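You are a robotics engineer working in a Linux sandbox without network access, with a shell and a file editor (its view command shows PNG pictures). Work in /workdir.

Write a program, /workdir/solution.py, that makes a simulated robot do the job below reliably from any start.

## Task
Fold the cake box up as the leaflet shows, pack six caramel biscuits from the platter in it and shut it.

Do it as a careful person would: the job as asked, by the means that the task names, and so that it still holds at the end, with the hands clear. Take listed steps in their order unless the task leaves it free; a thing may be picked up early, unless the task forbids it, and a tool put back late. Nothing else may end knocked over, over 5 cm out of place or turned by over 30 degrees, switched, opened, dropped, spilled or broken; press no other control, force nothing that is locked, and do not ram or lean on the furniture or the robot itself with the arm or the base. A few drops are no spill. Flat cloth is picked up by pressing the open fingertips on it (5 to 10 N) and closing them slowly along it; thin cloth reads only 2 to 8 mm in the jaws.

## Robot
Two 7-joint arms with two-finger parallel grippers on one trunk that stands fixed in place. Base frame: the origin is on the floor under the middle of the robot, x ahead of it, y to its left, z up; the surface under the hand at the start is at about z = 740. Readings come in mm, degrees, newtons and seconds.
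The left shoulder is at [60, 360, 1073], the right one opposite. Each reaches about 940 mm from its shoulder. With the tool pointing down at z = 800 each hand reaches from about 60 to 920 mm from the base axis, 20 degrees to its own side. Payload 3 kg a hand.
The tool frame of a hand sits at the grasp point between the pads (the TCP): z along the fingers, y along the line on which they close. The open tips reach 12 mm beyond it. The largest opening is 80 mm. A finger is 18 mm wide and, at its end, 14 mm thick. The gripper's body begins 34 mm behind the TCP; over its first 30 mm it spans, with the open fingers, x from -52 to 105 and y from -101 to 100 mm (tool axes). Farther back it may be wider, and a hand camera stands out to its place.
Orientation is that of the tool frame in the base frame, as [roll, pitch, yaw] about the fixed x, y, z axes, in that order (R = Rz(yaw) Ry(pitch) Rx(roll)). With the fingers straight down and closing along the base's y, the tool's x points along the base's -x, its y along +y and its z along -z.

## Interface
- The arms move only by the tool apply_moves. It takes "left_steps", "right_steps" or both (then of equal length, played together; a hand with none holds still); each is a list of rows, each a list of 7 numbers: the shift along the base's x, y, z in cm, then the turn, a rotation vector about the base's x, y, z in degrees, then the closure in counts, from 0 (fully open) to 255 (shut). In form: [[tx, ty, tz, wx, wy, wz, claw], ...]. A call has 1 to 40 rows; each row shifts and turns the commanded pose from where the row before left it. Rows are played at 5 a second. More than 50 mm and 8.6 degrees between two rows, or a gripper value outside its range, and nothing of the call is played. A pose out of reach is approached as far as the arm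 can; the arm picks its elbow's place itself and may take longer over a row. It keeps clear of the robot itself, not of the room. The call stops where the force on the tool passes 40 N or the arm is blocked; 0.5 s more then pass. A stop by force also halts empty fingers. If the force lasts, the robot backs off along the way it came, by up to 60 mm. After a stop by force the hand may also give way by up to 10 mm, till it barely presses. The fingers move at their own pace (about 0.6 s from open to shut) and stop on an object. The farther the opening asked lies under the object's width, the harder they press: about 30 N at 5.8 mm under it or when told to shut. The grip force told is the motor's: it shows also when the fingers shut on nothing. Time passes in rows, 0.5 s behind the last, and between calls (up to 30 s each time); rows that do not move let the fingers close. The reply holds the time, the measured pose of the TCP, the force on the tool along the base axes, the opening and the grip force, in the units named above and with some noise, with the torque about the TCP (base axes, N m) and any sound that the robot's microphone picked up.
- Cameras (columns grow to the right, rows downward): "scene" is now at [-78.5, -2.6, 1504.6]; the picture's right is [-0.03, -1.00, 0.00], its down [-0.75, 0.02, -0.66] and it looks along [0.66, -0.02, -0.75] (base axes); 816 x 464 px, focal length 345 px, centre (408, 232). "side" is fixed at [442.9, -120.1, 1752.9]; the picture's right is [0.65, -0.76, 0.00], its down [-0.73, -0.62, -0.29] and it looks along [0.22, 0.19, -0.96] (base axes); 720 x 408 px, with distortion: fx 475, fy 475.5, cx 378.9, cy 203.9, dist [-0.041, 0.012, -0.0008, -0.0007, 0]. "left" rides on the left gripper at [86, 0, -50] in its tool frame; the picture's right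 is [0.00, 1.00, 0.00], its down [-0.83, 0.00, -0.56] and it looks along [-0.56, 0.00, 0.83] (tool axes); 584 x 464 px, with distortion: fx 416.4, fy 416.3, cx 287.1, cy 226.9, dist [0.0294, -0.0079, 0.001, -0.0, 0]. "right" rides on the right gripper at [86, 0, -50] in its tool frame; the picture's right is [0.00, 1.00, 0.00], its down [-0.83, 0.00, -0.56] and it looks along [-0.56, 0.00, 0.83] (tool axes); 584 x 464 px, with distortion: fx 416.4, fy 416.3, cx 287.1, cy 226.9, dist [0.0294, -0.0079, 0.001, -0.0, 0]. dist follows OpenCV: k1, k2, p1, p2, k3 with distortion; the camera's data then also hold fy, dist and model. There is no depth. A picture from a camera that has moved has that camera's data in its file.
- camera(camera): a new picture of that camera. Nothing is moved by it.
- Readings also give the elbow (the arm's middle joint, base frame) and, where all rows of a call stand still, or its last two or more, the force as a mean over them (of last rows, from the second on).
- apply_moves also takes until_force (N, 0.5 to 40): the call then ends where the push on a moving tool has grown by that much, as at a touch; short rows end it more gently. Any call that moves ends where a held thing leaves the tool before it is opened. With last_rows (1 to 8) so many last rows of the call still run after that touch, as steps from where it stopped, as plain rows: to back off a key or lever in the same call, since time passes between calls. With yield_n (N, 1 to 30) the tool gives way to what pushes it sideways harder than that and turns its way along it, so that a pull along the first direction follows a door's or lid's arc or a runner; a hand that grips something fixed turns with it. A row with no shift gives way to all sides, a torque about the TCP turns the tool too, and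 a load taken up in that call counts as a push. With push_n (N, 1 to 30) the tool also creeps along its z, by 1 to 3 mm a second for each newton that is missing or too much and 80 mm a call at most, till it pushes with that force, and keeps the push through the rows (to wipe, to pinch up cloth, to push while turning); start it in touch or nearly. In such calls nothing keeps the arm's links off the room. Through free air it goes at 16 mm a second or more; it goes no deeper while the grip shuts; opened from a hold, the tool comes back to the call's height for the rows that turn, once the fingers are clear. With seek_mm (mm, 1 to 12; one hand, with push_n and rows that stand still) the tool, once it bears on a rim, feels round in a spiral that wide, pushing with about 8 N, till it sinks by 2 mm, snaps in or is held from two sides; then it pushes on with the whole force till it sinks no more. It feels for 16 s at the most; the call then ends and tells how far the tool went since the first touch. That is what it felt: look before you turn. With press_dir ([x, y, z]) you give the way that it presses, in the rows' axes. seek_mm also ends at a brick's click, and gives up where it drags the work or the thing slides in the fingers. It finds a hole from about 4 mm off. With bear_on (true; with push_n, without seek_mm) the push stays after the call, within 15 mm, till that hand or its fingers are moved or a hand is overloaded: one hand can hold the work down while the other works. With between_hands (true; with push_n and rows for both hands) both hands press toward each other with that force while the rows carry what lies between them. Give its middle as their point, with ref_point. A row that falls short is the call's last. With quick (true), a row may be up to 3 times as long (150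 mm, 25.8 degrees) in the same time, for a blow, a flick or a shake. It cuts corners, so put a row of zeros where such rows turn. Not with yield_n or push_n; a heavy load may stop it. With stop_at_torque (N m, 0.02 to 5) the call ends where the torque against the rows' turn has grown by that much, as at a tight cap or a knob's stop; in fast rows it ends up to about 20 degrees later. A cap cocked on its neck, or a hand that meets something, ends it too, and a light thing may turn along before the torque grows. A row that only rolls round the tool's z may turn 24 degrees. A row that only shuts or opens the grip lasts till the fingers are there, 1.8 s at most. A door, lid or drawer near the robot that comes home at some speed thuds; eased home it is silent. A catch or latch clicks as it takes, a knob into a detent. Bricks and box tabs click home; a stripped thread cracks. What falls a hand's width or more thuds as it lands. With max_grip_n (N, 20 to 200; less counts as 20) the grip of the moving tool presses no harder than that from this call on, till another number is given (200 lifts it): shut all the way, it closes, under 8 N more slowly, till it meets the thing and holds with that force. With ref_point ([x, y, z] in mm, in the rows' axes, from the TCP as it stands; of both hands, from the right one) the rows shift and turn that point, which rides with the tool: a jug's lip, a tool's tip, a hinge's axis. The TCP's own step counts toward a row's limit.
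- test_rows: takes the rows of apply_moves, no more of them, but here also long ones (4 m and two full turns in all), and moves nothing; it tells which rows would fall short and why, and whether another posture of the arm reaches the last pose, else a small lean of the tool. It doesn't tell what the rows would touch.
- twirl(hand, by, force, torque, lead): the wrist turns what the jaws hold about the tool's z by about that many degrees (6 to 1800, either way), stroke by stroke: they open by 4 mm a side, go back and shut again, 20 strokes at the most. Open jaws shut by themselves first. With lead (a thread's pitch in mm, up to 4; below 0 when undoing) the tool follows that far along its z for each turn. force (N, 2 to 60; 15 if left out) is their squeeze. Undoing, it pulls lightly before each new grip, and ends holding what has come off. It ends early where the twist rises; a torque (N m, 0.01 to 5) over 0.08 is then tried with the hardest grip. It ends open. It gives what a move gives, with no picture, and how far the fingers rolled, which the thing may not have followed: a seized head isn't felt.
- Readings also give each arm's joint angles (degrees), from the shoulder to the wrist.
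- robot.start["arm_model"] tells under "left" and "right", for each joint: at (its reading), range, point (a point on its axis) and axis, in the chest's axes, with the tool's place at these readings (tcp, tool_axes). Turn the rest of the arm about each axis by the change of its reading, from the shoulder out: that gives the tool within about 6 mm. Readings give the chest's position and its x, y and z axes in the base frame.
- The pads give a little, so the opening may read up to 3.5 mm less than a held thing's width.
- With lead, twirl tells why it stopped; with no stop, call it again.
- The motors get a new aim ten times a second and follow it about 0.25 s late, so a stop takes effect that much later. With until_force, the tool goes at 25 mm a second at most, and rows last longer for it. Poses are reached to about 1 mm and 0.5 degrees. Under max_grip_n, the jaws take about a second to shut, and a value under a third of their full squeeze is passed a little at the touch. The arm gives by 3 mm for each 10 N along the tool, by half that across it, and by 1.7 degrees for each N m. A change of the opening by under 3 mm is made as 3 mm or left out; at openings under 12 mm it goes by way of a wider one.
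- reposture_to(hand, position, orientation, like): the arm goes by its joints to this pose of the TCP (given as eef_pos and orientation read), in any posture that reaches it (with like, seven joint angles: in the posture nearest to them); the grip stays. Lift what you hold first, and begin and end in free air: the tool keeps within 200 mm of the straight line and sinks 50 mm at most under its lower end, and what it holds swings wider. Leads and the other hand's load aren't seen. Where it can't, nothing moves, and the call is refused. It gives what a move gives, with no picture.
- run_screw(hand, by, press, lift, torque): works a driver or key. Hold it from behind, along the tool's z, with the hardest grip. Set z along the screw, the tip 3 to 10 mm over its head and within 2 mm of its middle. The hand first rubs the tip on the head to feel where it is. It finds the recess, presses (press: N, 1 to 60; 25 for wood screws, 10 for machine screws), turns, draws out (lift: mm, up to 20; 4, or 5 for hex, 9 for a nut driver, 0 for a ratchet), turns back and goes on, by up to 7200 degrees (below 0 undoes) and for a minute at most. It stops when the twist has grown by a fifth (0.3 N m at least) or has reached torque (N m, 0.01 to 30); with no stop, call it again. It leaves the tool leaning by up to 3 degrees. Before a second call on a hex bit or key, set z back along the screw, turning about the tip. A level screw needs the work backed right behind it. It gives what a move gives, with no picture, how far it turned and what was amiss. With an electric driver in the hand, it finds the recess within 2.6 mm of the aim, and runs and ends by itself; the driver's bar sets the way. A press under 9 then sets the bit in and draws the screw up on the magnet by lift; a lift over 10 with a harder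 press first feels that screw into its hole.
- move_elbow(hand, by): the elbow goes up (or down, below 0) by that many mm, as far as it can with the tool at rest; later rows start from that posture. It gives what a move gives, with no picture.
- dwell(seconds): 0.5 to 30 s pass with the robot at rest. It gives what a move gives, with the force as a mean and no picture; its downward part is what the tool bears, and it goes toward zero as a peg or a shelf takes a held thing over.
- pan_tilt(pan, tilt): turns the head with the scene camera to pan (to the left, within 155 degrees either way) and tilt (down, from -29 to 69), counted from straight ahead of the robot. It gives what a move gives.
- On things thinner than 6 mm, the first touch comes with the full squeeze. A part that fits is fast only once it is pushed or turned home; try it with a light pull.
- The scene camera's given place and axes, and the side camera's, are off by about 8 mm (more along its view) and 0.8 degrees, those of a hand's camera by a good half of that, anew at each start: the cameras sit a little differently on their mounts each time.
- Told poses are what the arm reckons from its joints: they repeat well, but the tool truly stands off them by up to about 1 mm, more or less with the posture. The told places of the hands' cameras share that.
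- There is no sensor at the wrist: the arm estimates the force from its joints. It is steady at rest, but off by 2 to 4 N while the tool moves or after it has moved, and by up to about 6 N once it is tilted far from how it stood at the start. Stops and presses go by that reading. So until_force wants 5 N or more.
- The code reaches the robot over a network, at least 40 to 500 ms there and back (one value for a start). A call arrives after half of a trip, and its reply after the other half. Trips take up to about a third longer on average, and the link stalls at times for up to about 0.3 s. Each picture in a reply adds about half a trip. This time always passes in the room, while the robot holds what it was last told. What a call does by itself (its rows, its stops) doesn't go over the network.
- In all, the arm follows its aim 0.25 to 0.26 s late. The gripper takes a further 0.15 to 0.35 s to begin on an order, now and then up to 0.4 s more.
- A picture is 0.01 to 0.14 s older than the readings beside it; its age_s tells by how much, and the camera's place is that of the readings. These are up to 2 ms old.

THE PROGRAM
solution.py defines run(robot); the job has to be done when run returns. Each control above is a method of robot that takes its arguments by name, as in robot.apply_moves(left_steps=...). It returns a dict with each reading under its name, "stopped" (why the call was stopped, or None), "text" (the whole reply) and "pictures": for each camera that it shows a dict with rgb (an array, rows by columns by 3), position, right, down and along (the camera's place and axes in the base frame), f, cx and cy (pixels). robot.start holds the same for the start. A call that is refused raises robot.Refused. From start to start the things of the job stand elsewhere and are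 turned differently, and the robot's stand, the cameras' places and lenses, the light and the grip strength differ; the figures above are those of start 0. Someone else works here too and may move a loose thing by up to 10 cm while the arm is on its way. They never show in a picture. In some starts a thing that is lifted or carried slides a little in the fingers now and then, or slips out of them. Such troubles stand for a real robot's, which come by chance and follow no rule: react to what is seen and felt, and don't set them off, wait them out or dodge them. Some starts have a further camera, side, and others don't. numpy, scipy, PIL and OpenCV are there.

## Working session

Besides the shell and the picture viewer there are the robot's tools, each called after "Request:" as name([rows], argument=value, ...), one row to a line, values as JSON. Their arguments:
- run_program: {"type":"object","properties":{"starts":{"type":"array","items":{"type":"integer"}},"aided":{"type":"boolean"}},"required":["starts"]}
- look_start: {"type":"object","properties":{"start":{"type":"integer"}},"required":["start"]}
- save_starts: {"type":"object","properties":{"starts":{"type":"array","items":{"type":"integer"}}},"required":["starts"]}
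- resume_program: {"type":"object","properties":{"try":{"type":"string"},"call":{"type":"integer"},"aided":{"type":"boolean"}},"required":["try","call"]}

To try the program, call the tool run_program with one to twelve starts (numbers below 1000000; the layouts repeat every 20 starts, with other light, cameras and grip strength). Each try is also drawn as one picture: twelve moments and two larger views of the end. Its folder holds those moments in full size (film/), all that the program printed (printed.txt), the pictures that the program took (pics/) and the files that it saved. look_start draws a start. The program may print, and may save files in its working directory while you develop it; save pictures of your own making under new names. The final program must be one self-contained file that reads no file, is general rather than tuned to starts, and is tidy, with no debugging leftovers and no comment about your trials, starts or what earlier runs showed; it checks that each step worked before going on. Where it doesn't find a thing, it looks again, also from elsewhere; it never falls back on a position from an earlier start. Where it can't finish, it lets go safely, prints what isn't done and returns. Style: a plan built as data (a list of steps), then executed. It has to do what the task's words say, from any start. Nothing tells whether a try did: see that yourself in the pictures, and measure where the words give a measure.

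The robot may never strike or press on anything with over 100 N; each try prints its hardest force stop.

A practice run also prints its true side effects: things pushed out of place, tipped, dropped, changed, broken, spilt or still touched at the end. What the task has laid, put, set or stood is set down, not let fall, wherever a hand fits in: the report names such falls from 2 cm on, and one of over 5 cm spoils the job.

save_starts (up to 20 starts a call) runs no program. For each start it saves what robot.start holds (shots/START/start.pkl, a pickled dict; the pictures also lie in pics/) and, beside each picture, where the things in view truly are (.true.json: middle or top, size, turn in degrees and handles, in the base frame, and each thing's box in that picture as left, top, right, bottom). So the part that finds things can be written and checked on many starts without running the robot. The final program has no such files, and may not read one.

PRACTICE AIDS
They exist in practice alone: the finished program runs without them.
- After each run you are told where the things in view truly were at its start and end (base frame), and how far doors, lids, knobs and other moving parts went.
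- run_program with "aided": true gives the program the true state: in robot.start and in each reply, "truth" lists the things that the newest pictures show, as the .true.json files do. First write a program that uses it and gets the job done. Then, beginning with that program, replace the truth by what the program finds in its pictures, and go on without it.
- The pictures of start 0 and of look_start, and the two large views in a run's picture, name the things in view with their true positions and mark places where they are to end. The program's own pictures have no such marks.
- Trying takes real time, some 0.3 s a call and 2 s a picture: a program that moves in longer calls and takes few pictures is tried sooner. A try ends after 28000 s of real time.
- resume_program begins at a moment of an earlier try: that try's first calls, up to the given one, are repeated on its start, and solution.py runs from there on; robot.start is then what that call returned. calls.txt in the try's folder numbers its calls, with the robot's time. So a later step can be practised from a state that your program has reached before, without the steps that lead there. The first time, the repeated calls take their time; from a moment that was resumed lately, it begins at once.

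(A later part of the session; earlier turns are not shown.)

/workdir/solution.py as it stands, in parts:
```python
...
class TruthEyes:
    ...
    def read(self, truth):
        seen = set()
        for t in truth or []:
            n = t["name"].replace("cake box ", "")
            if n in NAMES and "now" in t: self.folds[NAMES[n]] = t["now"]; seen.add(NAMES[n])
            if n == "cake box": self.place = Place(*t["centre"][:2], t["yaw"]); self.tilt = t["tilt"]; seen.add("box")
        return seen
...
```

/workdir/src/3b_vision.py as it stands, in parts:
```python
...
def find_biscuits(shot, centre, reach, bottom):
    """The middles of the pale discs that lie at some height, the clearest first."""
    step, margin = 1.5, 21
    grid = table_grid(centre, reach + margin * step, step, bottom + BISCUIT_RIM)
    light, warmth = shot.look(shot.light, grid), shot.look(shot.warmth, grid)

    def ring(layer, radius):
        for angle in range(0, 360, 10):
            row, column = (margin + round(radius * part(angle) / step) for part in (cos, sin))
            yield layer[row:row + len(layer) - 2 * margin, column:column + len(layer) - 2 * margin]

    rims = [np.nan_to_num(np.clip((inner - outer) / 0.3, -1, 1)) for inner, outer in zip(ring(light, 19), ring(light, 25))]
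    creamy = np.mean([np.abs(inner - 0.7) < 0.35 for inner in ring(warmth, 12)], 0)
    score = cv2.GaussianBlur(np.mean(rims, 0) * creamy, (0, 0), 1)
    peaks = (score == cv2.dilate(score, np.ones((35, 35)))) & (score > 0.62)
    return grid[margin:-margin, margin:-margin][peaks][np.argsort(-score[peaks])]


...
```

```bash
cd /workdir; cat src/4_steps.py src/5_plan.py; cat dev/shim.py dev/build.py dev/L
```

```text
# --------------------------------------------------------------------------
# Moving the box
# --------------------------------------------------------------------------

def drag(job, goal):
    """Slide the blank over the table, under one hand at each end."""
    hands = job.hands
    pins = {"left": standing(0, 260, CARD, aim(0, (20 if hands.frame.x < 540 else -12) * EX)), "right": standing(0, -150, CARD, aim(0, 12 * EX))}
    job.approach(**{hand: shift(pin, 9 * EZ) for hand, pin in pins.items()})
    start = hands.frame
    hands.go(pace=4, **{hand: hands.pressing(hand, pin, 3.5) for hand, pin in pins.items()})
    hands.carry(HANDS, [start.toward(goal, share) for share in np.linspace(0, 1.08, 7)[1:]], pace=8)
    hands.go(**{hand: shift(hands.here(hand), 100 * EZ) for hand in HANDS})


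def pinch_side(job, hand, side, y, lean=15, height=20):
    """Take a side wall between the pads, which also stands it upright."""
    toward = OUTWARD[hand]
    job.approach(**{hand: at((side * SIDE, y, height), aim(-90 * toward, lean * toward * EY), 44)})
    job.hands.jaws(hand, 0)
    if not 1.5 < job.hands.width(hand) < 6:
        raise Trouble("the side wall is not between the pads")


def let_go(hands, hand, opening=30):
    hands.jaws(hand, opening)
    hands.go(**{hand: shift(hands.here(hand), -90 * hands.here(hand).axes[:, 2])})


def carry(job, goal):
    """Move the tray by its far side wall, just clear of the table."""
    hands = job.hands
    pinch_side(job, "left", FAR, 30, lean=10)
    start = hands.frame
    hands.go(left=shift(hands.here("left"), 3 * EZ))
    hands.carry(["left"], [start.toward(goal, share) for share in np.linspace(0, 1, 13)[1:]])
    hands.go(left=shift(hands.here("left"), -4 * EZ))
    let_go(hands, "left")


def push_inland(job, way):
    """Slide the shut box from the table's edge, with two fingertips on its near side."""
    start = at((-SIDE - 20, 0, 22), aim(0), 60)
    job.approach(right=start)
    job.hands.go(pace=5, right=shift(start, (way + 10) * EX))
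    job.hands.go(pace=20, right=[shift(start, (way - 10) * EX), shift(start, (way - 10) * EX + 80 * EZ)])
    job.hands.frame = Place(*job.hands.frame.world(way * EX)[:2], job.hands.frame.yaw)


# --------------------------------------------------------------------------
# Folding
# --------------------------------------------------------------------------

def pusher(out, lean, aside=np.zeros(3)):
    """Tool axes for pushing a flap that points `out`: leant that way, jaws along the crease."""
    return aim(bearing(out), aside, lean * out)


def sweep(hinge, out, angle, axes, length, floor=None):
    """The pose of a shut hand that has pushed a flap up to an angle from beneath."""
    normal, along = EZ * cos(angle) - out * sin(angle), out * cos(angle) + EZ * sin(angle)
    root, finger, corners = vec(*hinge) - CARD / 2 * normal, axes[:, 2], tip_corners(axes, 0)
    if finger @ normal < 0:     # the flap's edge rides on the side of the fingers
        tip = root + length * along + 12 * finger - FINGER_HALF * np.sign(axes[2, 0]) * axes[:, 0]
    else:                       # their tips bear on its face
        tip = root + (length - 12) * along - normal * (corners @ normal).max()
    if floor is not None:
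        tip += finger * max(0, floor - tip[2] - corners[:, 2].min()) / finger[2]
    return at(tip, axes)


def lever_far_side(job):
    """Pin the far side to the table and tip the rest up about its crease."""
    hands = job.hands
    pin = standing(106, 60, CARD, aim(180, 20 * EX))

    def hook(angle):
        point = (SIDE - 213 * cos(angle), -65, 213 * sin(angle))
        return at(point, aim(180, -(45 + max(0, angle) / 3) * EX), spot=(FINGER_HALF, 0))

    def yielding(angle):
        if angle > 35:
            return hands.pressing("left", pin, ramp(angle, [35, 50], [1.5, 6]))
        return shift(hands.pressing("left", pin, 1.5), 25 * math.tan(math.radians(35 - max(angle, 0))) * EZ)

    job.approach(left=shift(pin, 9 * EZ), right=shift(hook(-4), -35 * EX))
    hands.go(pace=5, left=hands.pressing("left", pin, 6), right=hook(-4))
    hands.go(rest=8, right=[hook(angle) for angle in range(-4, 61, 4)])
    angles = np.linspace(60, -4, 17)
    hands.go(left=[yielding(angle) for angle in angles], right=[hook(angle) for angle in angles])
    hands.go(left=shift(hands.here("left"), 60 * EZ), right=shift(hook(-4), -35 * EX))


def fold_side(job, side, top, dwell):
    """Hold the base down and sweep a side wall up to `top` degrees."""
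    hands = job.hands
    first = min(36, job.folds["near side"]) - 12 if side == NEAR else min(36, job.folds["far side"]) - 3
    holder, worker = HANDS if side == NEAR else HANDS[::-1]
    out, apart, over = side * EX, -side * EY, top > 90
    pin = standing(*(40 * apart - 40 * over * out)[:2], CARD, aim(bearing(out), 12 * apart))
    axes = pusher(out, 45 if side == NEAR else 40, -10 * over * apart)

    def arc(angle):
        return sweep(SIDE * out - 40 * apart + HINGE * EZ, out, angle, axes, 48.1, None if side == NEAR else 1.5)

    job.approach(**{worker: shift(arc(first), 25 * out), holder: shift(pin, 9 * EZ)})
    hands.press(holder, pin, 18)
    hands.go(pace=8, **{worker: arc(first)})
    hands.go(rest=4, **{worker: [arc(angle) for angle in np.linspace(first, top, round((top - first) / 6))]})
    hands.wait(dwell)
    clear = shift(arc(0.42 * top), 15 * out)
    hands.go(**{worker: [arc(angle) for angle in np.linspace(top, 0.42 * top, 8)] + [clear]})
    hands.go(**{worker: shift(clear, 60 * EZ), holder: shift(hands.here(holder), 90 * EZ)})


def fold_ears(job, end):
    """Hold the blank down at its other end and turn both ears of one end in."""
    hands = job.hands
    holder, worker = HANDS if end == FRONT else HANDS[::-1]
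    pin = standing(0, 158, CARD, aim(0, 12 * EX), 80) if end == FRONT else standing(0, -150, CARD, aim(0, 12 * EX), 60)

    def turned(side, angle):
        along, normal = vec(-side * sin(angle), end * cos(angle), 0), vec(side * cos(angle), end * sin(angle), 0)
        axes = aim(-end * (90 + side * ramp(angle, [35, 90], [55, 0])), ramp(angle, [60, 100], [4, 0]) * normal)
        finger = np.sign(axes[:, 1] @ (along if angle < 90 else -side * EX))
        edge = -np.sign(axes[:, 0] @ (normal if angle < 90 else end * EY))
        point = vec(side * 91, end * 91, 13) + 34 * along + CARD / 2 * normal
        return at(point, axes, 64, (FINGER_HALF * edge, 32 * finger))

    job.approach(**{holder: shift(pin, 9 * EZ)})
    hands.press(holder, pin, 16)
    for side in (FAR, NEAR):
        beside = shift(turned(side, 0), 22 * side * EX)
        hands.fly(worker, beside)
        hands.go(**{worker: [beside] + [turned(side, angle) for angle in np.linspace(0, 150, 21)]})
        hands.wait(8)
        hands.go(**{worker: [turned(side, angle) for angle in np.linspace(150, 100, 7)] + [shift(turned(side, 100), 60 * EZ)]})


def hold_tray(job):
    """Hold the tray down by its far side wall."""
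    pinch_side(job, "left", FAR, 55)
    job.hands.go(left=shift(job.hands.here("left"), -2 * EZ))


def square_near_side(job):
    pinch_side(job, "right", NEAR, -45)
    job.hands.wait(3)
    let_go(job.hands, "right")


def lift_front_wall(job):
    """Hook under the corner of the front wall that overhangs the table's edge."""
    hands = job.hands

    def hook(angle):
        point = (-77, -WALL - 82 * cos(angle), 82 * sin(angle) - 8)
        return at(point, aim(180, -45 * EX), spot=(FINGER_HALF, -FINGER))

    hold_tray(job)
    hands.reach("right", shift(hook(-4), -30 * EX))
    hands.go(pace=8, right=hook(-4))
    hands.go(rest=5, right=[hook(angle) for angle in np.linspace(-4, 70, 13)])
    clear = shift(hook(24), -30 * EX)
    hands.go(right=[hook(angle) for angle in np.linspace(70, 24, 7)] + [clear, shift(clear, 80 * EZ)])
    let_go(hands, "left")


def roll_front_wall(job):
    """Stand the front wall up, roll the inner wall over the ears and click its tabs home."""
    hands, x, opening = job.hands, -10, 36
    outer_face = (0, opening / 2 + FINGER)

    def rising(angle):
        axes = aim(0, -25 * EY)
        along, outside = vec(0, -cos(angle), sin(angle)), vec(0, -sin(angle), -cos(angle))
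        edge = vec(x, -WALL, HINGE) + 104 * along + CARD / 2 * outside
        return at(edge + 12 * (axes[:, 2] if angle < 65 else -along), axes, opening, outer_face)

    def rolling(angle):
        axes = aim(0, -ramp(angle, [20, 90], [25, 0]) * EY)
        along, outside = vec(0, sin(angle), cos(angle)), vec(0, -cos(angle), sin(angle))
        point = vec(x, -WALL, 50.3) + 43 * along + outside * (CARD / 2 + max(0, FINGER * (axes[:, 1] @ outside)))
        return at(point, axes, opening, outer_face)

    def astride(y, z, lean, width):
        return at((x, y, z), aim(0, lean * EY), width)

    hold_tray(job)
    hands.reach("right", shift(rising(job.folds["front wall"] - 5), -15 * EY))
    hands.go(rest=2, right=[rising(angle) for angle in np.linspace(job.folds["front wall"] - 5, 90, 10)])
    hands.go(rest=2, right=[rolling(angle) for angle in np.linspace(0, 90, 13)])
    hands.go(pace=5, rest=2, right=[astride(-83.5, 30, 0, opening), astride(-85, 15, 0, opening)])
    hands.clicks = 0
    for _ in range(4):
        hands.go(rest=3, right=astride(-86, 13, 10, 30))
        hands.go(rest=5, right=astride(-89, 12, 10, 0))
        for y, lean in ((-90, 5), (-90, 0), (-90, -5), (-90, -10), (-91, 0)):
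            hands.go(rest=3, right=astride(y, 12, lean, 0))
        if hands.clicks >= 2:
            break
    hands.jaws("right", 30)
    hands.go(right=[shift(hands.here("right"), 50 * EZ), shift(hands.here("right"), vec(0, -60, 90))])
    let_go(hands, "left")
    if hands.clicks < 2:
        raise Trouble("the tabs did not click")


def behind_lid(angle, length, lean, height=HINGE):
    """The left hand's pose for pushing the lid up about a crease at the back, at some height."""
    axes = aim(-90, ramp(angle, [0, 20], [-12, 0]) * EX, ramp(angle, [0, 20], [40, lean]) * EY)
    return sweep((-40, WALL, height), EY, angle, axes, length)


def get_under_lid(job, length):
    """Hold the tray by its near side and put the left hand under the lid's overhanging corner."""
    pinch_side(job, "right", NEAR, -58, lean=28, height=35)
    under = behind_lid(-1.5, length, 50)
    job.hands.reach("left", shift(under, 40 * EY))
    job.hands.go(pace=8, left=under)


def crease_back_wall(job):
    """Raise the back wall with the lid, then lay it back to get at the lid's flaps."""
    hands, axes = job.hands, aim(-90, 15 * EX)
    arc = [behind_lid(angle, 267, ramp(angle, [40, 80], [50, 25])) for angle in np.linspace(0, 100, 21)]
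    get_under_lid(job, 267)
    hands.go(left=arc)
    hands.wait(3)
    clear = shift(arc[3], 45 * EY)
    hands.go(left=arc[:2:-1] + [clear, standing(0, 380, 220, axes), standing(40, 180, 220, axes)])
    hands.go(left=[standing(40, WALL + 90 * cos(angle), CARD + 90 * sin(angle), axes) for angle in (60, 45, 30, 15, 4)])
    hands.press("left", standing(40, WALL + 90, CARD, axes), 15)
    hands.wait(10)
    hands.go(pace=20, left=standing(40, 180, 100, axes))
    let_go(hands, "right")


def fold_lid_flap(job, out, top, dwell):
    """Hold the lid down and sweep a wing or the tuck flap, where it overhangs the table."""
    hands = job.hands
    side = out[0]
    holder, worker = HANDS[::-1] if side == FAR else HANDS
    if side:
        hinge, axes, elbow = (side * LID_SIDE, 280, HINGE), pusher(out, 35), 50
        pin = standing(-22 * side, 198, CARD, aim(bearing(out), -3 * EY, -16 * out))
    else:
        hinge, axes, elbow = (-35, LID_END, HINGE), pusher(out, 40, -15 * EX), 25
        pin = standing(35, 198, CARD, aim(90, 10 * EX))

    def arc(angle):
        return sweep(hinge, out, angle, axes, 40)

    beside = shift(arc(-8), 16 * out)
    job.approach({worker: elbow, holder: 40}, **{worker: shift(beside, 100 * EZ), holder: shift(pin, 9 * EZ)})
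    hands.press(holder, pin, 24)
    hands.go(**{worker: beside})
    hands.go(pace=8, **{worker: arc(-8)})
    hands.go(rest=4, **{worker: [arc(angle) for angle in np.linspace(-8, top, 28)]})
    hands.wait(dwell)
    hands.go(**{worker: [arc(angle) for angle in np.linspace(top, 80, 12)] + [shift(arc(80), 10 * out + 60 * EZ)]})
    hands.go(**{holder: shift(hands.here(holder), 90 * EZ)})


# --------------------------------------------------------------------------
# Packing and shutting
# --------------------------------------------------------------------------

SPOTS = np.array([(x, y) for y in (55, 5, -45) for x in (34, -34)], float)
ON_SPOT = 7.0


def distances(points, others):
    """From each point to the nearest of some others."""
    return np.linalg.norm(np.reshape(points, (-1, 1, 2)) - others, axis=2).min(1, initial=np.inf)


def free_spin(point, others):
    """A turn of the hand at which its fingers find room beside a biscuit."""
    def room(spin):
        fingers = point + 38 * np.outer((-1, 1), (-sin(spin), cos(spin)))
        from_walls = np.abs((np.abs(fingers) - (SIDE, WALL - 4)).max(1))
        return min(12, *from_walls, *(distances(fingers, others) - 22))

    return max((0, 90, 45, 135), key=room)


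def empty_spots(packed):
    return SPOTS[distances(SPOTS, packed) > ON_SPOT]


def pack(job):
    """Take a biscuit by its rim, gently, and set it down on the next spot. One astray in the tray goes first."""
    hands, eyes = job.hands, job.eyes
    spot, strays = empty_spots(eyes.packed)[0], eyes.packed[distances(eyes.packed, SPOTS) > ON_SPOT]
    guess, *others = strays if len(strays) else eyes.loose_biscuits()
    spin = free_spin(guess, np.array([*others, *eyes.packed[distances(eyes.packed, guess) > 1]]).reshape(-1, 2))
    hands.reach("right", at((*guess, 66), aim(spin), 62))
    x, y, z = eyes.biscuit_below(guess)
    hands.go(pace=15, right=[at((x, y, 66), aim(spin), 62), at((x, y, z + 25), aim(spin), 62)])
    hands.feel("right", at((x, y, z + 6), aim(spin), 62))
    hands.jaws("right", 40, grip=20)
    if not 41.5 < hands.width("right") < 47:
        raise Trouble("no biscuit is between the pads")
    way = np.linspace((x, y, spin), (*spot, 90), 13)
    heights = np.interp((np.abs(way[:, :2]) - (SIDE, WALL)).max(1), [45, 90], [66, 42])
    path = [at((x, y, height), aim(spin), 40) for (x, y, spin), height in zip(way, heights)]
    hands.go(pace=25, right=path + [at((*spot, CARD + 31), aim(90), 40)])
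    hands.feel("right", at((*spot, CARD + 6.5), aim(90), 40))
    hands.jaws("right", 52)
    hands.go(pace=20, grip=200, right=at((*spot, 80), aim(90), 52))


def shut_lid(job):
    """Swing the lid over, tuck its flap in behind the front wall and press it shut."""
    hands = job.hands

    def rising(angle):
        return behind_lid(angle, ramp(angle, [42, 60, 75, 90], [228, 205, 190, 130]), 50)

    def leaning(angle):
        return behind_lid(angle, 81, ramp(angle, [110, 150], [50, 32]), HEIGHT)

    def tucking(gape, fold, behind=35.0, below=18.0):
        """One finger lies on the lid and the other on the tuck flap."""
        along, normal = vec(0, -cos(gape), sin(gape)), vec(0, sin(gape), cos(gape))
        crease = vec(45, WALL, HEIGHT) + LID * along
        on_lid = crease - behind * along + CARD / 2 * normal
        on_flap = (crease + below * (along * cos(fold) - normal * sin(fold))
                   + CARD / 2 * (normal * cos(fold) + along * sin(fold)))
        span = on_lid - on_flap
        return at((on_lid + on_flap) / 2, aim(180, bearing((span[1], -span[2])) * EY), np.linalg.norm(span))

    def lowering(gape, lean):
        point = (45, -47, HEIGHT + CARD / 2 + 142 * sin(gape) + max(0, FINGER * sin(lean)))
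        return at(point, aim(180, lean * EY), 44, (0, -22))

    get_under_lid(job, 228)
    hands.go(pace=20, left=[rising(angle) for angle in np.linspace(0, 90, 19)])
    hands.go(left=[leaning(angle) for angle in range(95, 131, 5)])
    hands.jaws("right", 24)
    hands.go(right=[shift(hands.here("right"), vec(0, -18, 32)), shift(hands.here("right"), vec(0, -170, 90))])
    hands.go(left=[leaning(angle) for angle in np.linspace(135, 156, 5)])
    taking = tucking(24, 40, 24, 26)
    hands.fly("right", shift(taking, vec(0, -90, 60)))
    hands.go(right=[shift(taking, vec(0, -20, 25)), shift(taking, vec(0, 0, 6))])
    hands.go(pace=5, right=tucking(20, 40, 24, 26))
    backstop = at((20, WALL + CARD / 2, 44), aim(-90, 28 * EY), 80, (-FINGER_HALF, 0))
    hands.go(left=[shift(hands.here("left"), vec(0, 40, 30)), shift(backstop, vec(0, 25, 40)), shift(backstop, 12 * EY)])
    hands.go(pace=4, left=backstop)
    hands.go(rest=2, right=[tucking(20, fold, ramp(fold, [40, 100], [24, 35]), ramp(fold, [40, 70], [26, 18]))
                            for fold in np.linspace(40, 120, 9)])
    hands.go(rest=1, right=[tucking(gape, 120) for gape in np.linspace(20, 9.5, 7)])
    hands.go(pace=5, right=lowering(9.5, -8))
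    hands.go(left=shift(backstop, vec(0, 90, 90)))
    hands.go(pace=5, right=lowering(9.5, 8))
    hands.go(rest=2, right=[lowering(gape, 8) for gape in np.linspace(9.5, -0.4, 8)])
    hands.wait(5)
    hands.go(pace=15, right=shift(hands.here("right"), 100 * EZ))


# --------------------------------------------------------------------------
# The plan
# --------------------------------------------------------------------------

# Stations are where the box has to lie; x counts from the table's near edge.
Station = namedtuple("Station", "x y yaw slack_x slack_y slack_yaw")
SIDE_OUT = Station(63, 238, 0, 3.5, 10, 2.2)    # the near side overhangs the edge
INLAND = Station(118, 238, 0, 10, 12, 4)        # both hands reach their ears
LID_OUT = Station(245, 230, 90, 5, 12, 2.5)     # the lid's end overhangs the edge
CORNER_OUT = Station(90, 175, 15, 5, 10, 2)     # a corner of the lid overhangs it

# A step has worked once the pictures show its `folds` (name: least and usual angle) and so many biscuits `packed`.
Step = namedtuple("Step", "label station action arguments folds packed", defaults=((), {}, 0))
UPRIGHT = (72, 88)
SHUT = {"back wall": (80, 88), "lid": (85, 92), "tuck flap": (70, 88)}
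PLAN = [
    Step("loosen the far side", SIDE_OUT, lever_far_side, (), {"far side": (16, 22)}),
    Step("crease the near side", SIDE_OUT, fold_side, (NEAR, 80, 0), {"near side": (27, 36)}),
    Step("crease the far side", SIDE_OUT, fold_side, (FAR, 80, 0), {"far side": (29, 36)}),
    Step("stand the far side", SIDE_OUT, fold_side, (FAR, 157, 20), {"far side": (70, 82)}),
    Step("stand the near side", SIDE_OUT, fold_side, (NEAR, 157, 20), {"near side": (70, 82)}),
    Step("turn the front ears in", INLAND, fold_ears, (FRONT,), {"near front ear": UPRIGHT, "far front ear": UPRIGHT}),
    Step("turn the back ears in", INLAND, fold_ears, (BACK,), {"near back ear": UPRIGHT, "far back ear": UPRIGHT}),
    Step("square the near side", INLAND, square_near_side),
    Step("lift the front wall", SIDE_OUT, lift_front_wall, (), {"front wall": (22, 31)}),
    Step("lock the front wall", SIDE_OUT, roll_front_wall, (),
         {"front wall": (82, 90), "wall top": (60, 88), "inner wall": (60, 90)}),
    Step("crease the back wall", CORNER_OUT, crease_back_wall),
    Step("crease the tuck flap", LID_OUT, fold_lid_flap, (EY, 105, 0), {"tuck flap": (38, 53)}),
    Step("stand the near wing", LID_OUT, fold_lid_flap, (-EX, 172, 5), {"near wing": (86, 96)}),
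    Step("stand the far wing", LID_OUT, fold_lid_flap, (EX, 172, 5), {"far wing": (86, 96)}),
    *[Step(f"pack biscuit {count}", CORNER_OUT, pack, packed=count) for count in range(1, len(SPOTS) + 1)],
    Step("shut the lid", CORNER_OUT, shut_lid, (), SHUT),
    Step("slide the box clear of the edge", None, push_inland, (45,)),
]
TRIES = 5


class Job:
    def __init__(self, robot):
        self.hands = Hands(robot)
        self.eyes = Eyes(robot, self.hands)

    @property
    def folds(self):
        return self.eyes.box.folds

    def approach(self, elbows=None, **poses):
        """Fly hands over some poses, see that the box is still in its place, and come down."""
        for hand, pose in poses.items():
            self.hands.fly(hand, pose, (elbows or {}).get(hand, 25))
        self.eyes.confirm(poses)
        self.hands.go(**poses)

    def bring(self, station):
        table = self.eyes.table
        goal = Place(*table.world((station.x, station.y, 0))[:2], table.yaw + station.yaw)
        for _ in range(5):
            if (np.abs(vec(*self.hands.frame) - goal) <= station[3:]).all():
                return
            (carry if self.folds["far side"] > 65 else drag)(self, goal)
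            self.eyes.survey({})
        raise Trouble("the box could not be brought to its place")

    def shows(self, step):
        return (all(self.folds[name] >= least for name, (least, _) in step.folds.items())
                and len(SPOTS) - len(empty_spots(self.eyes.packed)) >= step.packed)

    def recover(self, step):
        """Get clear of the work and see how things stand."""
        self.hands.back_off()
        if self.eyes.table is None:
            self.eyes.calibrate()
            return
        self.hands.park()
        suspects = {name: self.folds[name] for name in step.folds}
        try:
            self.eyes.survey(suspects)
        except Trouble:
            self.eyes.seek()
            self.eyes.survey(suspects)

    def carry_out(self, step):
        lost = self.eyes.table is None
        for _ in range(TRIES):
            try:
                if lost:
                    self.recover(step)
                    lost = False
                if (step.folds or step.packed) and self.shows(step):
                    return
                if step.station:
                    self.bring(step.station)
                step.action(self, *step.arguments)
                self.eyes.survey({name: usual for name, (_, usual) in step.folds.items()})
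                if self.shows(step):
                    return
                print(f"{step.label}: the pictures do not show it done")
            except Trouble as trouble:
                print(f"{step.label}: {trouble}")
                lost = True
        raise Trouble(f"{TRIES} tries to {step.label} failed")


def run(robot):
    job = Job(robot)
    for index, step in enumerate(PLAN):
        try:
            job.carry_out(step)
        except Trouble as trouble:
            job.hands.back_off()
            print(f"Stopped: {trouble}. Not done: {', '.join(later.label for later in PLAN[index:])}.")
            return
    print("The box is folded, packed with six biscuits and shut.")
# ---------------- dev shim: logging only
import builtins, pickle, time, traceback
def print(*a):
    with open("log.txt", "a") as f: builtins.print(*a, file=f)
np.set_printoptions(precision=1, suppress=True, linewidth=200)
NAMES = {"left side": "near side", "right side": "far side", "left front ear": "near front ear", "right front ear": "far front ear",
         "left back ear": "near back ear", "right back ear": "far back ear", "front wall": "front wall", "wall top": "wall top", "inner wall": "inner wall",
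         "back wall": "back wall", "lid": "lid", "lid flap": "tuck flap", "left lid wing": "near wing", "right lid wing": "far wing"}
ABBR = {n: "".join(w[0] for w in n.split()) for n in NAMES.values()}; ABBR["front wall"] = "FW"
_call = Hands.call
VERBOSE, SHOTS, LABEL, T0 = [False], [], [""], time.time()
def _logged(self, control, **arguments):
    try: _call(self, control, **arguments)
    finally:
        r = self.readings
        extra = [l[:110] for l in r["text"].split("\n") if l.strip() and not l.startswith(("stops so far", "time", "left_", "right_", "chest", "head", "left joints", "right joints"))]
        F = max(np.linalg.norm(self.force(h)) for h in HANDS)
        if extra or VERBOSE[0] or F > 33:
            s = f"   [{r['time']:.0f}] {control[:5]}"
            for h in HANDS:
                if h + "_steps" in arguments or arguments.get("hand") == h:
                    p = self.frame.local_pose(self.measured(h, 0))
                    s += f" {h[0].upper()}{(p.point + 12 * p.axes[:, 2]).round(0)} F{(self.force(h) @ self.frame.axes).round()} w{self.width(h):.1f}"
            print(s, extra or "")
Hands.call = _logged
class Spy:
    def __init__(self, robot): self.robot, self.hands = robot, None
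    def __getattr__(self, name): return getattr(self.robot, name)
    def camera(self, camera):
        r = self.robot.camera(camera=camera)
        SHOTS.append((LABEL[0], camera, r["pictures"][camera], r.get("truth"), {k: v for k, v in self.hands.readings.items() if k not in ("pictures", "truth", "text")}))
        return r
def told(n):
    place, folds = None, {}
    for rec in SHOTS[-n:]:
        for t in rec[3] or []:
            name = t["name"].replace("cake box ", "")
            if name in NAMES and "now" in t: folds[NAMES[name]] = t["now"]
            if name == "cake box": place = vec(*t["centre"][:2], t["yaw"])
    return place, folds
SHARE = [0]
_fit = fit_box
def fit_box(*a, **k):
    out = _fit(*a, **k); SHARE[0] = out[1]; return out
def tell(eyes, tag, n):
    place, folds = told(n); box = eyes.box
    print(f" {tag} [{eyes.hands.readings['time']:.0f}] #{len(SHOTS) - n}", vec(*box.place), "" if place is None else f"err{(vec(*box.place) - place).round(0) + 0}", f"{SHARE[0]:.2f}",
          " ".join(f"{ABBR[k]}{box.folds[k]:.0f}" + (f"/{folds[k]:.0f}" if k in folds and abs(folds[k] - box.folds[k]) > 2 else "") for k in Box.CREASES if abs(box.folds[k]) > 1.5 or abs(folds.get(k, 0)) > 2),
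          eyes.packed.round().astype(int).tolist() if len(eyes.packed) else "")
_survey, _calibrate, _carry_out, _init, _run = Eyes.survey, Eyes.calibrate, Job.carry_out, Eyes.__init__, run
def survey(self, expected):
    try: _survey(self, expected)
    finally: tell(self, "survey", 2)
def calibrate(self):
    _calibrate(self); tell(self, "calibrate", 5); print("   table", vec(*self.table), {k: v.round(2).tolist() for k, v in self.mounts.items()})
def carry_out(self, step):
    LABEL[0] = step.label; print("==", step.label, f"(real {time.time() - T0:.0f} s)"); _carry_out(self, step)
def init(self, robot, hands):
    spy = Spy(robot); spy.hands = hands; _init(self, spy, hands)
Eyes.survey, Eyes.calibrate, Job.carry_out, Eyes.__init__ = survey, calibrate, carry_out, init
def save():
    for rec in SHOTS: rec[2]["rgb"] = np.asarray(rec[2]["rgb"], np.uint8)
    pickle.dump(SHOTS, open("shots.pkl", "wb"))
def run(robot):
    try: _run(robot)
    except Exception: print(traceback.format_exc())
    finally: save()
#!/usr/bin/env python3
"""build.py [extra files...] : src/*.py + extras -> solution.py"""
import glob, sys
text = "".join(open(f).read() for f in sorted(glob.glob("/workdir/src/*.py")))
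text += "".join(open(f).read() + "\n" for f in sys.argv[1:])
open("/workdir/solution.py", "w").write(text.rstrip() + "\n")
#!/bin/bash
cat $(ls -d /workdir/runs/* | tail -1)/log.txt | cut -c1-${1:-170}
```

```bash
cd /workdir; sed -i 's/(score > 0.62)/(score > 0.68)/' src/3b_vision.py; python3 dev/build.py dev/shim.py; python3 -c "import ast;ast.parse(open('solution.py').read())"; nproc; free -g; df -h /workdir | tail -1
```

```text
2
               total        used        free      shared  buff/cache   available
Mem:               3           0           3           0           0           3
Swap:              0           0           0
/dev/vda        252G  3.2G   78G   4% /
```

Request:
run_program(starts=[0,6], aided=true)

```text
start 0: the program ran to its end; ended at 1065 s after 555 calls; force stops 0; side effects: none; picture: runs/046_start0/film.png
truly, at the start (base frame, mm): cake box middle [527.0, 110.0, 741.0], turned -3.0 degrees; caramel biscuit middle [764.0, -233.0, 758.0], turned 82.0 degrees; cake box inside top [527.0, 112.0, 743.0], turned -3.0 degrees; caramel biscuit middle [775.0, -158.0, 758.0], turned 122.0 degrees; caramel biscuit middle [687.0, -223.0, 758.0], turned 162.0 degrees; caramel biscuit middle [698.0, -147.0, 758.0], turned -158.0 degrees; caramel biscuit middle [610.0, -212.0, 758.0], turned -118.0 degrees; caramel biscuit middle [621.0, -136.0, 758.0], turned -78.0 degrees; cake box right back ear middle [648.0, 222.0, 741.0], turned to 0.0 degrees (shut 90.0, open 0.0); cake box right side middle [641.0, 103.0, 741.0], turned to 0.0 degrees (shut 90.0, open 0.0); cake box right lid wing middle [645.0, 340.0, 741.0], turned to 0.0 degrees (shut 90.0, open 0.0); cake box back wall middle [534.0, 229.0, 741.0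], turned to -0.0 degrees (shut 90.0, open 0.0); cake box lid middle [541.0, 343.0, 741.0], turned to 0.0 degrees (shut 90.0, open 0.0); cake box inner wall middle [516.0, -64.0, 741.0], turned to 0.0 degrees (shut 90.0, open 0.0); cake box leaflet middle [947.0, 155.0, 873.0], turned -84.0 degrees; cake box wall top middle [518.0, -37.0, 741.0], turned to -0.0 degrees (shut 90.0, open 0.0)
truly, at the end (base frame, mm): cake box middle [465.0, 237.0, 741.0], turned 1.0 degrees; caramel biscuit middle [764.0, -233.0, 758.0], turned 82.0 degrees; cake box inside top [465.0, 239.0, 743.0], turned 1.0 degrees; caramel biscuit middle [775.0, -158.0, 758.0], turned 122.0 degrees; caramel biscuit middle [687.0, -223.0, 758.0], turned 162.0 degrees; caramel biscuit middle [698.0, -147.0, 758.0], turned -158.0 degrees; caramel biscuit middle [610.0, -212.0, 758.0], turned -118.0 degrees; caramel biscuit middle [621.0, -136.0, 758.0], turned -78.0 degrees; cake box wall top middle [466.0, 145.0, 791.0], turned to 77.3 degrees (shut 90.0, open 0.0); cake box right back ear middle [525.0, 331.0, 766.0], turned to 86.8 degrees (shut 90.0, open 0.0); cake box front wall middle [466.0, 142.0, 766.0], turned to 89.6 degrees (shut 90.0, open 0.0); cake box inner wall middle [466.0, 149.0, 768.0], turned to 101.6 degrees (shut 90.0, open 0.0); cake box left front ear middle [406.0, 145.0, 767.0], turned to 89.6 degrees (shut 90.0, open 0.0); cake box right front ear middle [527.0, 147.0, 766.0], turned to 89.6 degrees (shut 90.0, open 0.0); cake box right side middle [554.0, 239.0, 766.0], turned to 89.8 degrees (shut 90.0, open 0.0); cake box back wall middle [463.0, 356.0, 741.0], turned to -0.0 degrees (shut 90.0, open 0.0)
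truly, parts that move: cake box right back ear turns from 90 (shut) to 0 (open) degrees: 0 at the start, -10.4 to 147.9 on the way, 86.8 at the end; cake box right side turns from 90 (shut) to 0 (open) degrees: 0 at the start, 0 to 139.5 on the way, 89.8 at the end; cake box right lid wing turns from 90 (shut) to 0 (open) degrees: 0 at the start, 0 to 1.4 on the way, 0.9 at the end; cake box back wall turns from 90 (shut) to 0 (open) degrees: -0 at the start, -0.3 to 14.3 on the way, -0 at the end; cake box lid turns from 90 (shut) to 0 (open) degrees: 0 at the start, -0.2 to 0.1 on the way, 0 at the end; cake box inner wall turns from 90 (shut) to 0 (open) degrees: 0 at the start, 0 to 111 on the way, 101.6 at the end; cake box wall top turns from 90 (shut) to 0 (open) degrees: -0 at the start, -0.1 to 97.3 on the way, 77.3 at the end; cake box right front ear turns from 90 (shut) to 0 (open) degrees: -0 at the start, -10.4 to 150.5 on the way, 89.6 at the end

start 6: the program ran to its end; ended at 1405 s after 688 calls; force stops 2, the hardest at 40 N; side effects: none; picture: runs/046_start6/film.png
truly, at the start (base frame, mm): cake box middle [574.0, 10.0, 741.0], turned -28.0 degrees; caramel biscuit middle [700.0, -247.0, 758.0], turned -150.0 degrees; cake box inside top [574.0, 11.0, 743.0], turned -28.0 degrees; caramel biscuit middle [777.0, -324.0, 758.0], turned 90.0 degrees; caramel biscuit middle [622.0, -247.0, 758.0], turned -70.0 degrees; caramel biscuit middle [621.0, -323.0, 758.0], turned -110.0 degrees; caramel biscuit middle [778.0, -248.0, 758.0], turned 130.0 degrees; caramel biscuit middle [699.0, -323.0, 758.0], turned 170.0 degrees; cake box left side middle [473.0, 64.0, 741.0], turned to 0.0 degrees (shut 90.0, open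 0.0); cake box left front ear middle [416.0, -43.0, 741.0], turned to -0.0 degrees (shut 90.0, open 0.0); cake box left back ear middle [529.0, 168.0, 741.0], turned to 0.0 degrees (shut 90.0, open 0.0); cake box front wall middle [517.0, -95.0, 741.0], turned to -0.0 degrees (shut 90.0, open 0.0); cake box back wall middle [630.0, 115.0, 741.0], turned to -0.0 degrees (shut 90.0, open 0.0); cake box wall top middle [504.0, -120.0, 741.0], turned to -0.0 degrees (shut 90.0, open 0.0); cake box inner wall middle [491.0, -144.0, 741.0], turned to 0.0 degrees (shut 90.0, open 0.0); cake box right side middle [674.0, -44.0, 741.0], turned to 0.0 degrees (shut 90.0, open 0.0)
truly, at the end (base frame, mm): cake box middle [536.0, 183.0, 741.0], turned 15.0 degrees; caramel biscuit middle [554.0, 247.0, 753.0], turned -101.0 degrees; caramel biscuit middle [489.0, 230.0, 753.0], turned -21.0 degrees; caramel biscuit middle [568.0, 199.0, 753.0], turned -56.0 degrees; caramel biscuit middle [501.0, 181.0, 753.0], turned 20.0 degrees; caramel biscuit middle [582.0, 148.0, 753.0], turned -132.0 degrees; caramel biscuit middle [513.0, 129.0, 753.0], turned -180.0 degrees; cake box wall top middle [559.0, 94.0, 791.0], turned to 80.5 degrees (shut 90.0, open 0.0); cake box left front ear middle [501.0, 79.0, 766.0], turned to 89.6 degrees (shut 90.0, open 0.0); cake box lid flap middle [557.0, 102.0, 770.0], turned to 87.0 degrees (shut 90.0, open 0.0); cake box front wall middle [560.0, 91.0, 766.0], turned to 89.5 degrees (shut 90.0, open 0.0); cake box inner wall middle [558.0, 98.0, 767.0], turned to 98.6 degrees (shut 90.0, open 0.0); cake box right front ear middle [617.0, 110.0, 766.0], turned to 89.6 degrees (shut 90.0, open 0.0); cake box lid middle [534.0, 190.0, 790.0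], turned to 92.7 degrees (shut 90.0, open 0.0); cake box left lid wing middle [455.0, 166.0, 771.0], turned to 96.5 degrees (shut 90.0, open 0.0); cake box left side middle [449.0, 160.0, 766.0], turned to 89.7 degrees (shut 90.0, open 0.0)
truly, parts that move: cake box left side turns from 90 (shut) to 0 (open) degrees: 0 at the start, 0 to 139 on the way, 89.7 at the end; cake box left front ear turns from 90 (shut) to 0 (open) degrees: -0 at the start, -9.2 to 152.3 on the way, 89.6 at the end; cake box left back ear turns from 90 (shut) to 0 (open) degrees: 0 at the start, -9.2 to 148.6 on the way, 89.4 at the end; cake box front wall turns from 90 (shut) to 0 (open) degrees: -0 at the start, -0.1 to 90.8 on the way, 89.5 at the end; cake box back wall turns from 90 (shut) to 0 (open) degrees: -0 at the start, -0.5 to 90.5 on the way, 87.5 at the end; cake box wall top turns from 90 (shut) to 0 (open) degrees: -0 at the start, -0.2 to 97.8 on the way, 80.5 at the end; cake box inner wall turns from 90 (shut) to 0 (open) degrees: 0 at the start, 0 to 110.8 on the way, 98.6 at the end; cake box right side turns from 90 (shut) to 0 (open) degrees: 0 at the start, 0 to 137.5 on the way, 89.7 at the end
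```

```bash
cd /workdir; cut -c1-200 runs/046_start0/log.txt
```

```text
== loosen the far side (real 0 s)
 calibrate [22] #0 [526.9 111.7  -3.4] err[0. 2. 0.] 0.93  
   table [403.6   0.    0.1] {'left': [-0.68, 1.3, -0.13, -0.79, 0.7, -0.19], 'right': [-5.15, -1.34, 0.05, -0.39, -0.11, -0.61], 'scene': [-2.21, -5.26, 3.53, 0.85, -0.05, 0.23]}
 survey [56] #7 [476.  234.3  -0.3] err[0. 1. 0.] 0.99  
 survey [85] #11 [467.3 238.    0.1] err[0. 1. 0.] 0.98  
 survey [123] #15 [473.5 238.    0.9] err[1. 1. 0.] 0.97 fs21 
== crease the near side (real 84 s)
 survey [153] #19 [468.8 237.8   0.2] err[0. 1. 0.] 0.97 fs21 
 survey [188] #23 [471.7 237.4   2. ] err[1. 1. 0.] 0.99 ns34 fs20 
== crease the far side (real 125 s)
 survey [218] #27 [468.2 237.7   0.7] err[0. 2. 0.] 0.99 ns33 fs20 
 survey [259] #31 [465.  237.1   1.8] err[0. 1. 0.] 0.99 ns33 fs36 
== stand the far side (real 174 s)
 survey [323] #35 [462.1 237.5   3.8] err[0. 2. 0.] 0.99 ns33 fs84 
== stand the near side (real 217 s)
 survey [346] #38 [465.9 238.6   0.2] err[0. 2. 0.] 0.99 ns33 fs84 
 survey [404] #42 [467.7 237.8   1.5] err[0. 2. 0.] 0.98 ns84 fs84 
== turn the front ears in (real 277 s)
 survey [429] #45 [520.6 236.4   0.5] err[1. 1. 0.] 0.99 ns83 fs84 
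 survey [487] #48 [520.6 236.    0.5] err[1. 1. 0.] 1.00 ns77 nfe89 fs78 ffe88 
== turn the back ears in (real 347 s)
 survey [554] #51 [520.7 236.3   0.5] err[1. 1. 0.] 0.99 ns80 nfe89 nbe88 fs80 ffe88 fbe88 
== square the near side (real 402 s)
 survey [573] #54 [520.7 236.8   0.8] err[1. 2. 0.] 0.98 ns84 nfe90 nbe88 fs80 ffe88 fbe88 
== lift the front wall (real 417 s)
 survey [597] #57 [466.9 236.6   0.7] err[0. 2. 0.] 0.99 ns84 nfe90 nbe88 fs85 ffe88 fbe88 
 survey [636] #60 [467.  236.9   0.9] err[0. 2. 0.] 0.99 FW32 ns84 nfe90 nbe88 fs85 ffe88 fbe88 
== lock the front wall (real 472 s)
   [672] apply R[-11. -92.  13.] F[-1. -1.  2.] w9.2 ['heard: click, click']
 survey [691] #63 [466.4 236.3   1.5] err[0. 1. 0.] 0.99 FW90 wt88/80 iw26/99 ns91 nfe90 nbe88 fs91 ffe88 fbe88 
lock the front wall: the pictures do not show it done
lock the front wall: the tabs did not click
 survey [790] #66 [466.1 237.1   1.2] err[0. 2. 0.] 0.99 FW90 wt88/78 iw26/101 ns91 nfe90 nbe88 fs91 ffe88 fbe88 
lock the front wall: the tabs did not click
 survey [888] #69 [465.7 237.2   0.9] err[0. 1. 0.] 0.99 FW90 wt88/77 iw26/102 ns90 nfe90 nbe88 fs91 ffe88 fbe88 
lock the front wall: the tabs did not click
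 survey [987] #72 [465.1 238.    1. ] err[0. 2. 0.] 1.00 FW90 wt88/77 iw26/102 ns90 nfe90 nbe88 fs91 ffe88 fbe88 
lock the front wall: the tabs did not click
Stopped: 5 tries to lock the front wall failed. Not done: lock the front wall, crease the back wall, crease the tuck flap, stand the near wing, stand the far wing, pack biscuit 1, pack biscuit 2, pack
```

```bash
cd /workdir; cut -c1-200 runs/046_start6/log.txt
```

```text
== loosen the far side (real 0 s)
 calibrate [24] #0 [573.6  10.7 -28.2] err[0. 1. 0.] 0.98  
   table [402.5   0.   -0. ] {'left': [-0.63, -0.82, 11.95, 0.09, -0.25, 0.16], 'right': [-3.17, 1.34, 1.73, 0.12, -0.68, -0.65], 'scene': [0.89, 2.5, 4.86, -0.26, 0.83, -0.22]}
   [45] apply L[-169.  327.    5.] F[-0.  0.  1.] w0.0 R[-67. -69.   6.] F[ 2. -3.  6.] w4.8 ['stopped in row 26 (right hand): the force on the tool passed its limit at 40 N (the readings are from aft
loosen the far side: a move was stopped: stopped in row 26 (right hand): the force on the tool passed its limit at 40 N (the readings are from after the stop); the commanded pose is now the measured o
 survey [70] #7 [532.  117.6 -16.7] err[1. 1. 0.] 0.98  
   [88] apply L[-46. 284.   6.] F[ 0. -0.  3.] w0.0 R[ -13. -125.    6.] F[0. 0. 3.] w10.0 ['stopped in row 9 (right hand): the force on the tool passed its limit at 40 N (the readings are from after 
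loosen the far side: a move was stopped: stopped in row 9 (right hand): the force on the tool passed its limit at 40 N (the readings are from after the stop); the commanded pose is now the measured on
 survey [113] #11 [518.2 146.5 -13. ] err[0. 0. 0.] 0.97  
 survey [148] #15 [471.4 238.8  -1.6] err[-1.  1. -1.] 0.95  
 survey [179] #19 [467.8 238.8  -0.4] err[0. 1. 0.] 0.94  
 survey [220] #23 [473.2 239.    0.4] err[ 0.  1. -1.] 0.89 fs22 
== crease the near side (real 149 s)
 survey [252] #27 [468.  237.5   0.1] err[0. 1. 0.] 0.89 fs22 
 survey [290] #31 [468.9 237.1   1. ] err[0. 1. 0.] 0.92 ns34 fs22 
== crease the far side (real 194 s)
 survey [333] #35 [465.3 237.    2.5] err[-1.  1.  0.] 0.92 ns34 fs35 
== stand the far side (real 224 s)
 survey [364] #39 [466.5 237.3   0.4] err[-1.  1. -1.] 0.93 ns35 fs35 
 survey [428] #43 [460.9 239.8   3.7] err[0. 1. 0.] 0.94 ns33 fs82 
== stand the near side (real 288 s)
 survey [452] #46 [465.1 238.    0.2] err[-1.  1.  0.] 0.93 ns35 fs82 
 survey [512] #50 [466.2 237.6   1.2] err[-1.  1.  0.] 0.96 ns83 fs82 
== turn the front ears in (real 353 s)
 survey [538] #53 [519.9 237.6   0.2] err[0. 1. 0.] 0.99 ns83 fs83 
 survey [599] #56 [520.1 237.9   0.3] err[0. 1. 0.] 0.99 ns79 nfe88/90 fs78 ffe88 
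== turn the back ears in (real 422 s)
 survey [667] #59 [520.3 237.8   0.2] err[-1.  1.  0.] 0.99 ns79 nfe88/90 nbe88 fs78 ffe88 fbe88 
== square the near side (real 487 s)
 survey [689] #62 [519.7 237.4   0.2] err[0. 1. 0.] 0.99 ns84 nfe88/90 nbe88 fs78 ffe88 fbe88 
== lift the front wall (real 506 s)
 survey [714] #65 [465.4 237.9  -0.2] err[-1.  1.  0.] 0.98 ns84 nfe88/90 nbe88 fs83 ffe88 fbe88 
 survey [755] #68 [465.3 238.2  -0.1] err[0. 1. 0.] 0.98 FW32 ns84 nfe88/90 nbe89 fs83 ffe88 fbe88 
== lock the front wall (real 562 s)
   [793] apply R[-10. -91.  13.] F[-0. -2.  5.] w9.2 ['heard: click, click']
 survey [813] #71 [464.9 239.4  -0. ] err[0. 1. 0.] 0.96 FW89 wt66/80 iw90/99 ns91 nfe88 nbe89 fs91 ffe88 fbe88 
== crease the back wall (real 617 s)
 survey [839] #74 [492.3 174.9  14.6] err[-1.  1.  0.] 0.96 FW91 wt66/80 iw90/99 ns91 nfe88 nbe89 fs90 ffe88 fbe89 
 survey [903] #77 [492.6 174.4  14.3] err[ 0.  1. -1.] 0.97 FW91 wt66/80 iw90/99 ns91 nfe88 nbe89 fs90 ffe88 fbe89 
== crease the tuck flap (real 705 s)
 survey [928] #80 [648.  230.8  89.9] err[-1.  1.  0.] 0.97 FW91 wt66 iw90 ns90 nfe88 nbe89 fs91 ffe88 fbe89/87 
 survey [973] #84 [647.8 231.7  90.3] err[0. 1. 0.] 0.99 FW91 wt66 iw90 tf50 ns90 nfe88 nbe89 fs91 ffe88 fbe89/87 
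== stand the near wing (real 760 s)
 survey [1023] #88 [647.  231.1  89.8] err[0. 1. 0.] 0.97 FW91 wt66 iw90 tf49 ns90 nw97 nfe88 nbe89 fs91 ffe88 fbe89/87 
== stand the far wing (real 801 s)
 survey [1074] #92 [645.8 232.1  90.5] err[0. 0. 0.] 0.98 FW91 wt66 iw90 tf48 ns90 nw97 nfe88 nbe89 fs91 fw100 ffe88 fbe89/87 
== pack biscuit 1 (real 845 s)
 survey [1099] #95 [492.1 175.1  14.8] err[-1.  1.  0.] 0.97 FW90 wt66/80 iw90/99 tf52 ns91 nw98 nfe88 nbe89 fs90 fw99 ffe88 fbe89 
 survey [1130] #99 [492.  175.6  14.8] err[-1.  2.  0.] 0.96 FW90 wt66/80 iw90/99 tf53 ns91 nw98 nfe88 nbe89 fs90 fw99 ffe88 fbe89 [[32, 58]]
== pack biscuit 2 (real 885 s)
 survey [1161] #103 [492.  175.5  14.8] err[-1.  2.  0.] 0.96 FW90 wt66/80 iw90/99 tf54/52 ns91 nw98 nfe88 nbe89 fs90 fw99 ffe88 fbe89 [[32, 58], [-33, 58]]
== pack biscuit 3 (real 911 s)
 survey [1192] #107 [491.8 175.6  14.8] err[-1.  2.  0.] 0.95 FW90 wt66/80 iw90/99 tf55/52 ns91 nw97 nfe88 nbe89 fs90 fw99 ffe88 fbe89 [[32, 58], [-34, 56], [33, 8]]
== pack biscuit 4 (real 928 s)
 survey [1223] #111 [492.  175.3  14.8] err[-1.  1.  0.] 0.97 FW90 wt66/80 iw90/99 tf56/52 ns91 nw97 nfe88 nbe89 fs90 fw99 ffe88 fbe90 [[-34, 7], [32, 58], [33, 8], [-33, 58]]
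== pack biscuit 5 (real 945 s)
pack biscuit 5: the biscuit is not where it was seen
 survey [1249] #115 [492.  175.2  14.8] err[-1.  1.  0.] 0.97 FW90 wt66/80 iw90/99 tf55/52 ns91 nw97 nfe88 nbe89 fs90 fw99 ffe88 fbe89 [[-34, 7], [32, 58], [33, 8], [-33, 58]]
 survey [1280] #119 [492.  175.2  14.8] err[-1.  1.  0.] 0.98 FW90 wt66/80 iw90/99 tf55/52 ns91 nw97 nfe88 nbe89 fs90 fw99 ffe88 fbe89 [[-34, 7], [32, 58], [33, 8], [-33, 58], [34, -44]]
== pack biscuit 6 (real 980 s)
 survey [1312] #123 [491.9 175.6  14.8] err[-1.  2.  0.] 0.98 FW90 wt66/80 iw90/99 tf55/52 ns91 nw97 nfe88 nbe89 fs90 fw98 ffe88 fbe90 [[-34, 7], [32, 58], [34, 8], [-33, 58], [-37, -44], [34, -44]]
== shut the lid (real 1000 s)
 survey [1383] #126 [492.  171.9  14.5] err[ 0.  0. -1.] 0.92 FW93/90 wt66/80 iw90/99 bw89 l90/93 tf120/87 ns92 nw97 nfe88 nbe89 fs90 fw98 ffe88 fbe90 
== slide the box clear of the edge (real 1077 s)
 survey [1404] #129 [536.  182.9  14.2] err[ 0.  0. -1.] 0.96 FW92/90 wt66/80 iw90/99 bw89 l89/93 tf120/87 ns91 nw97 nfe88 nbe89 fs91 fw98 ffe88 fbe90 
The box is folded, packed with six biscuits and shut.
```

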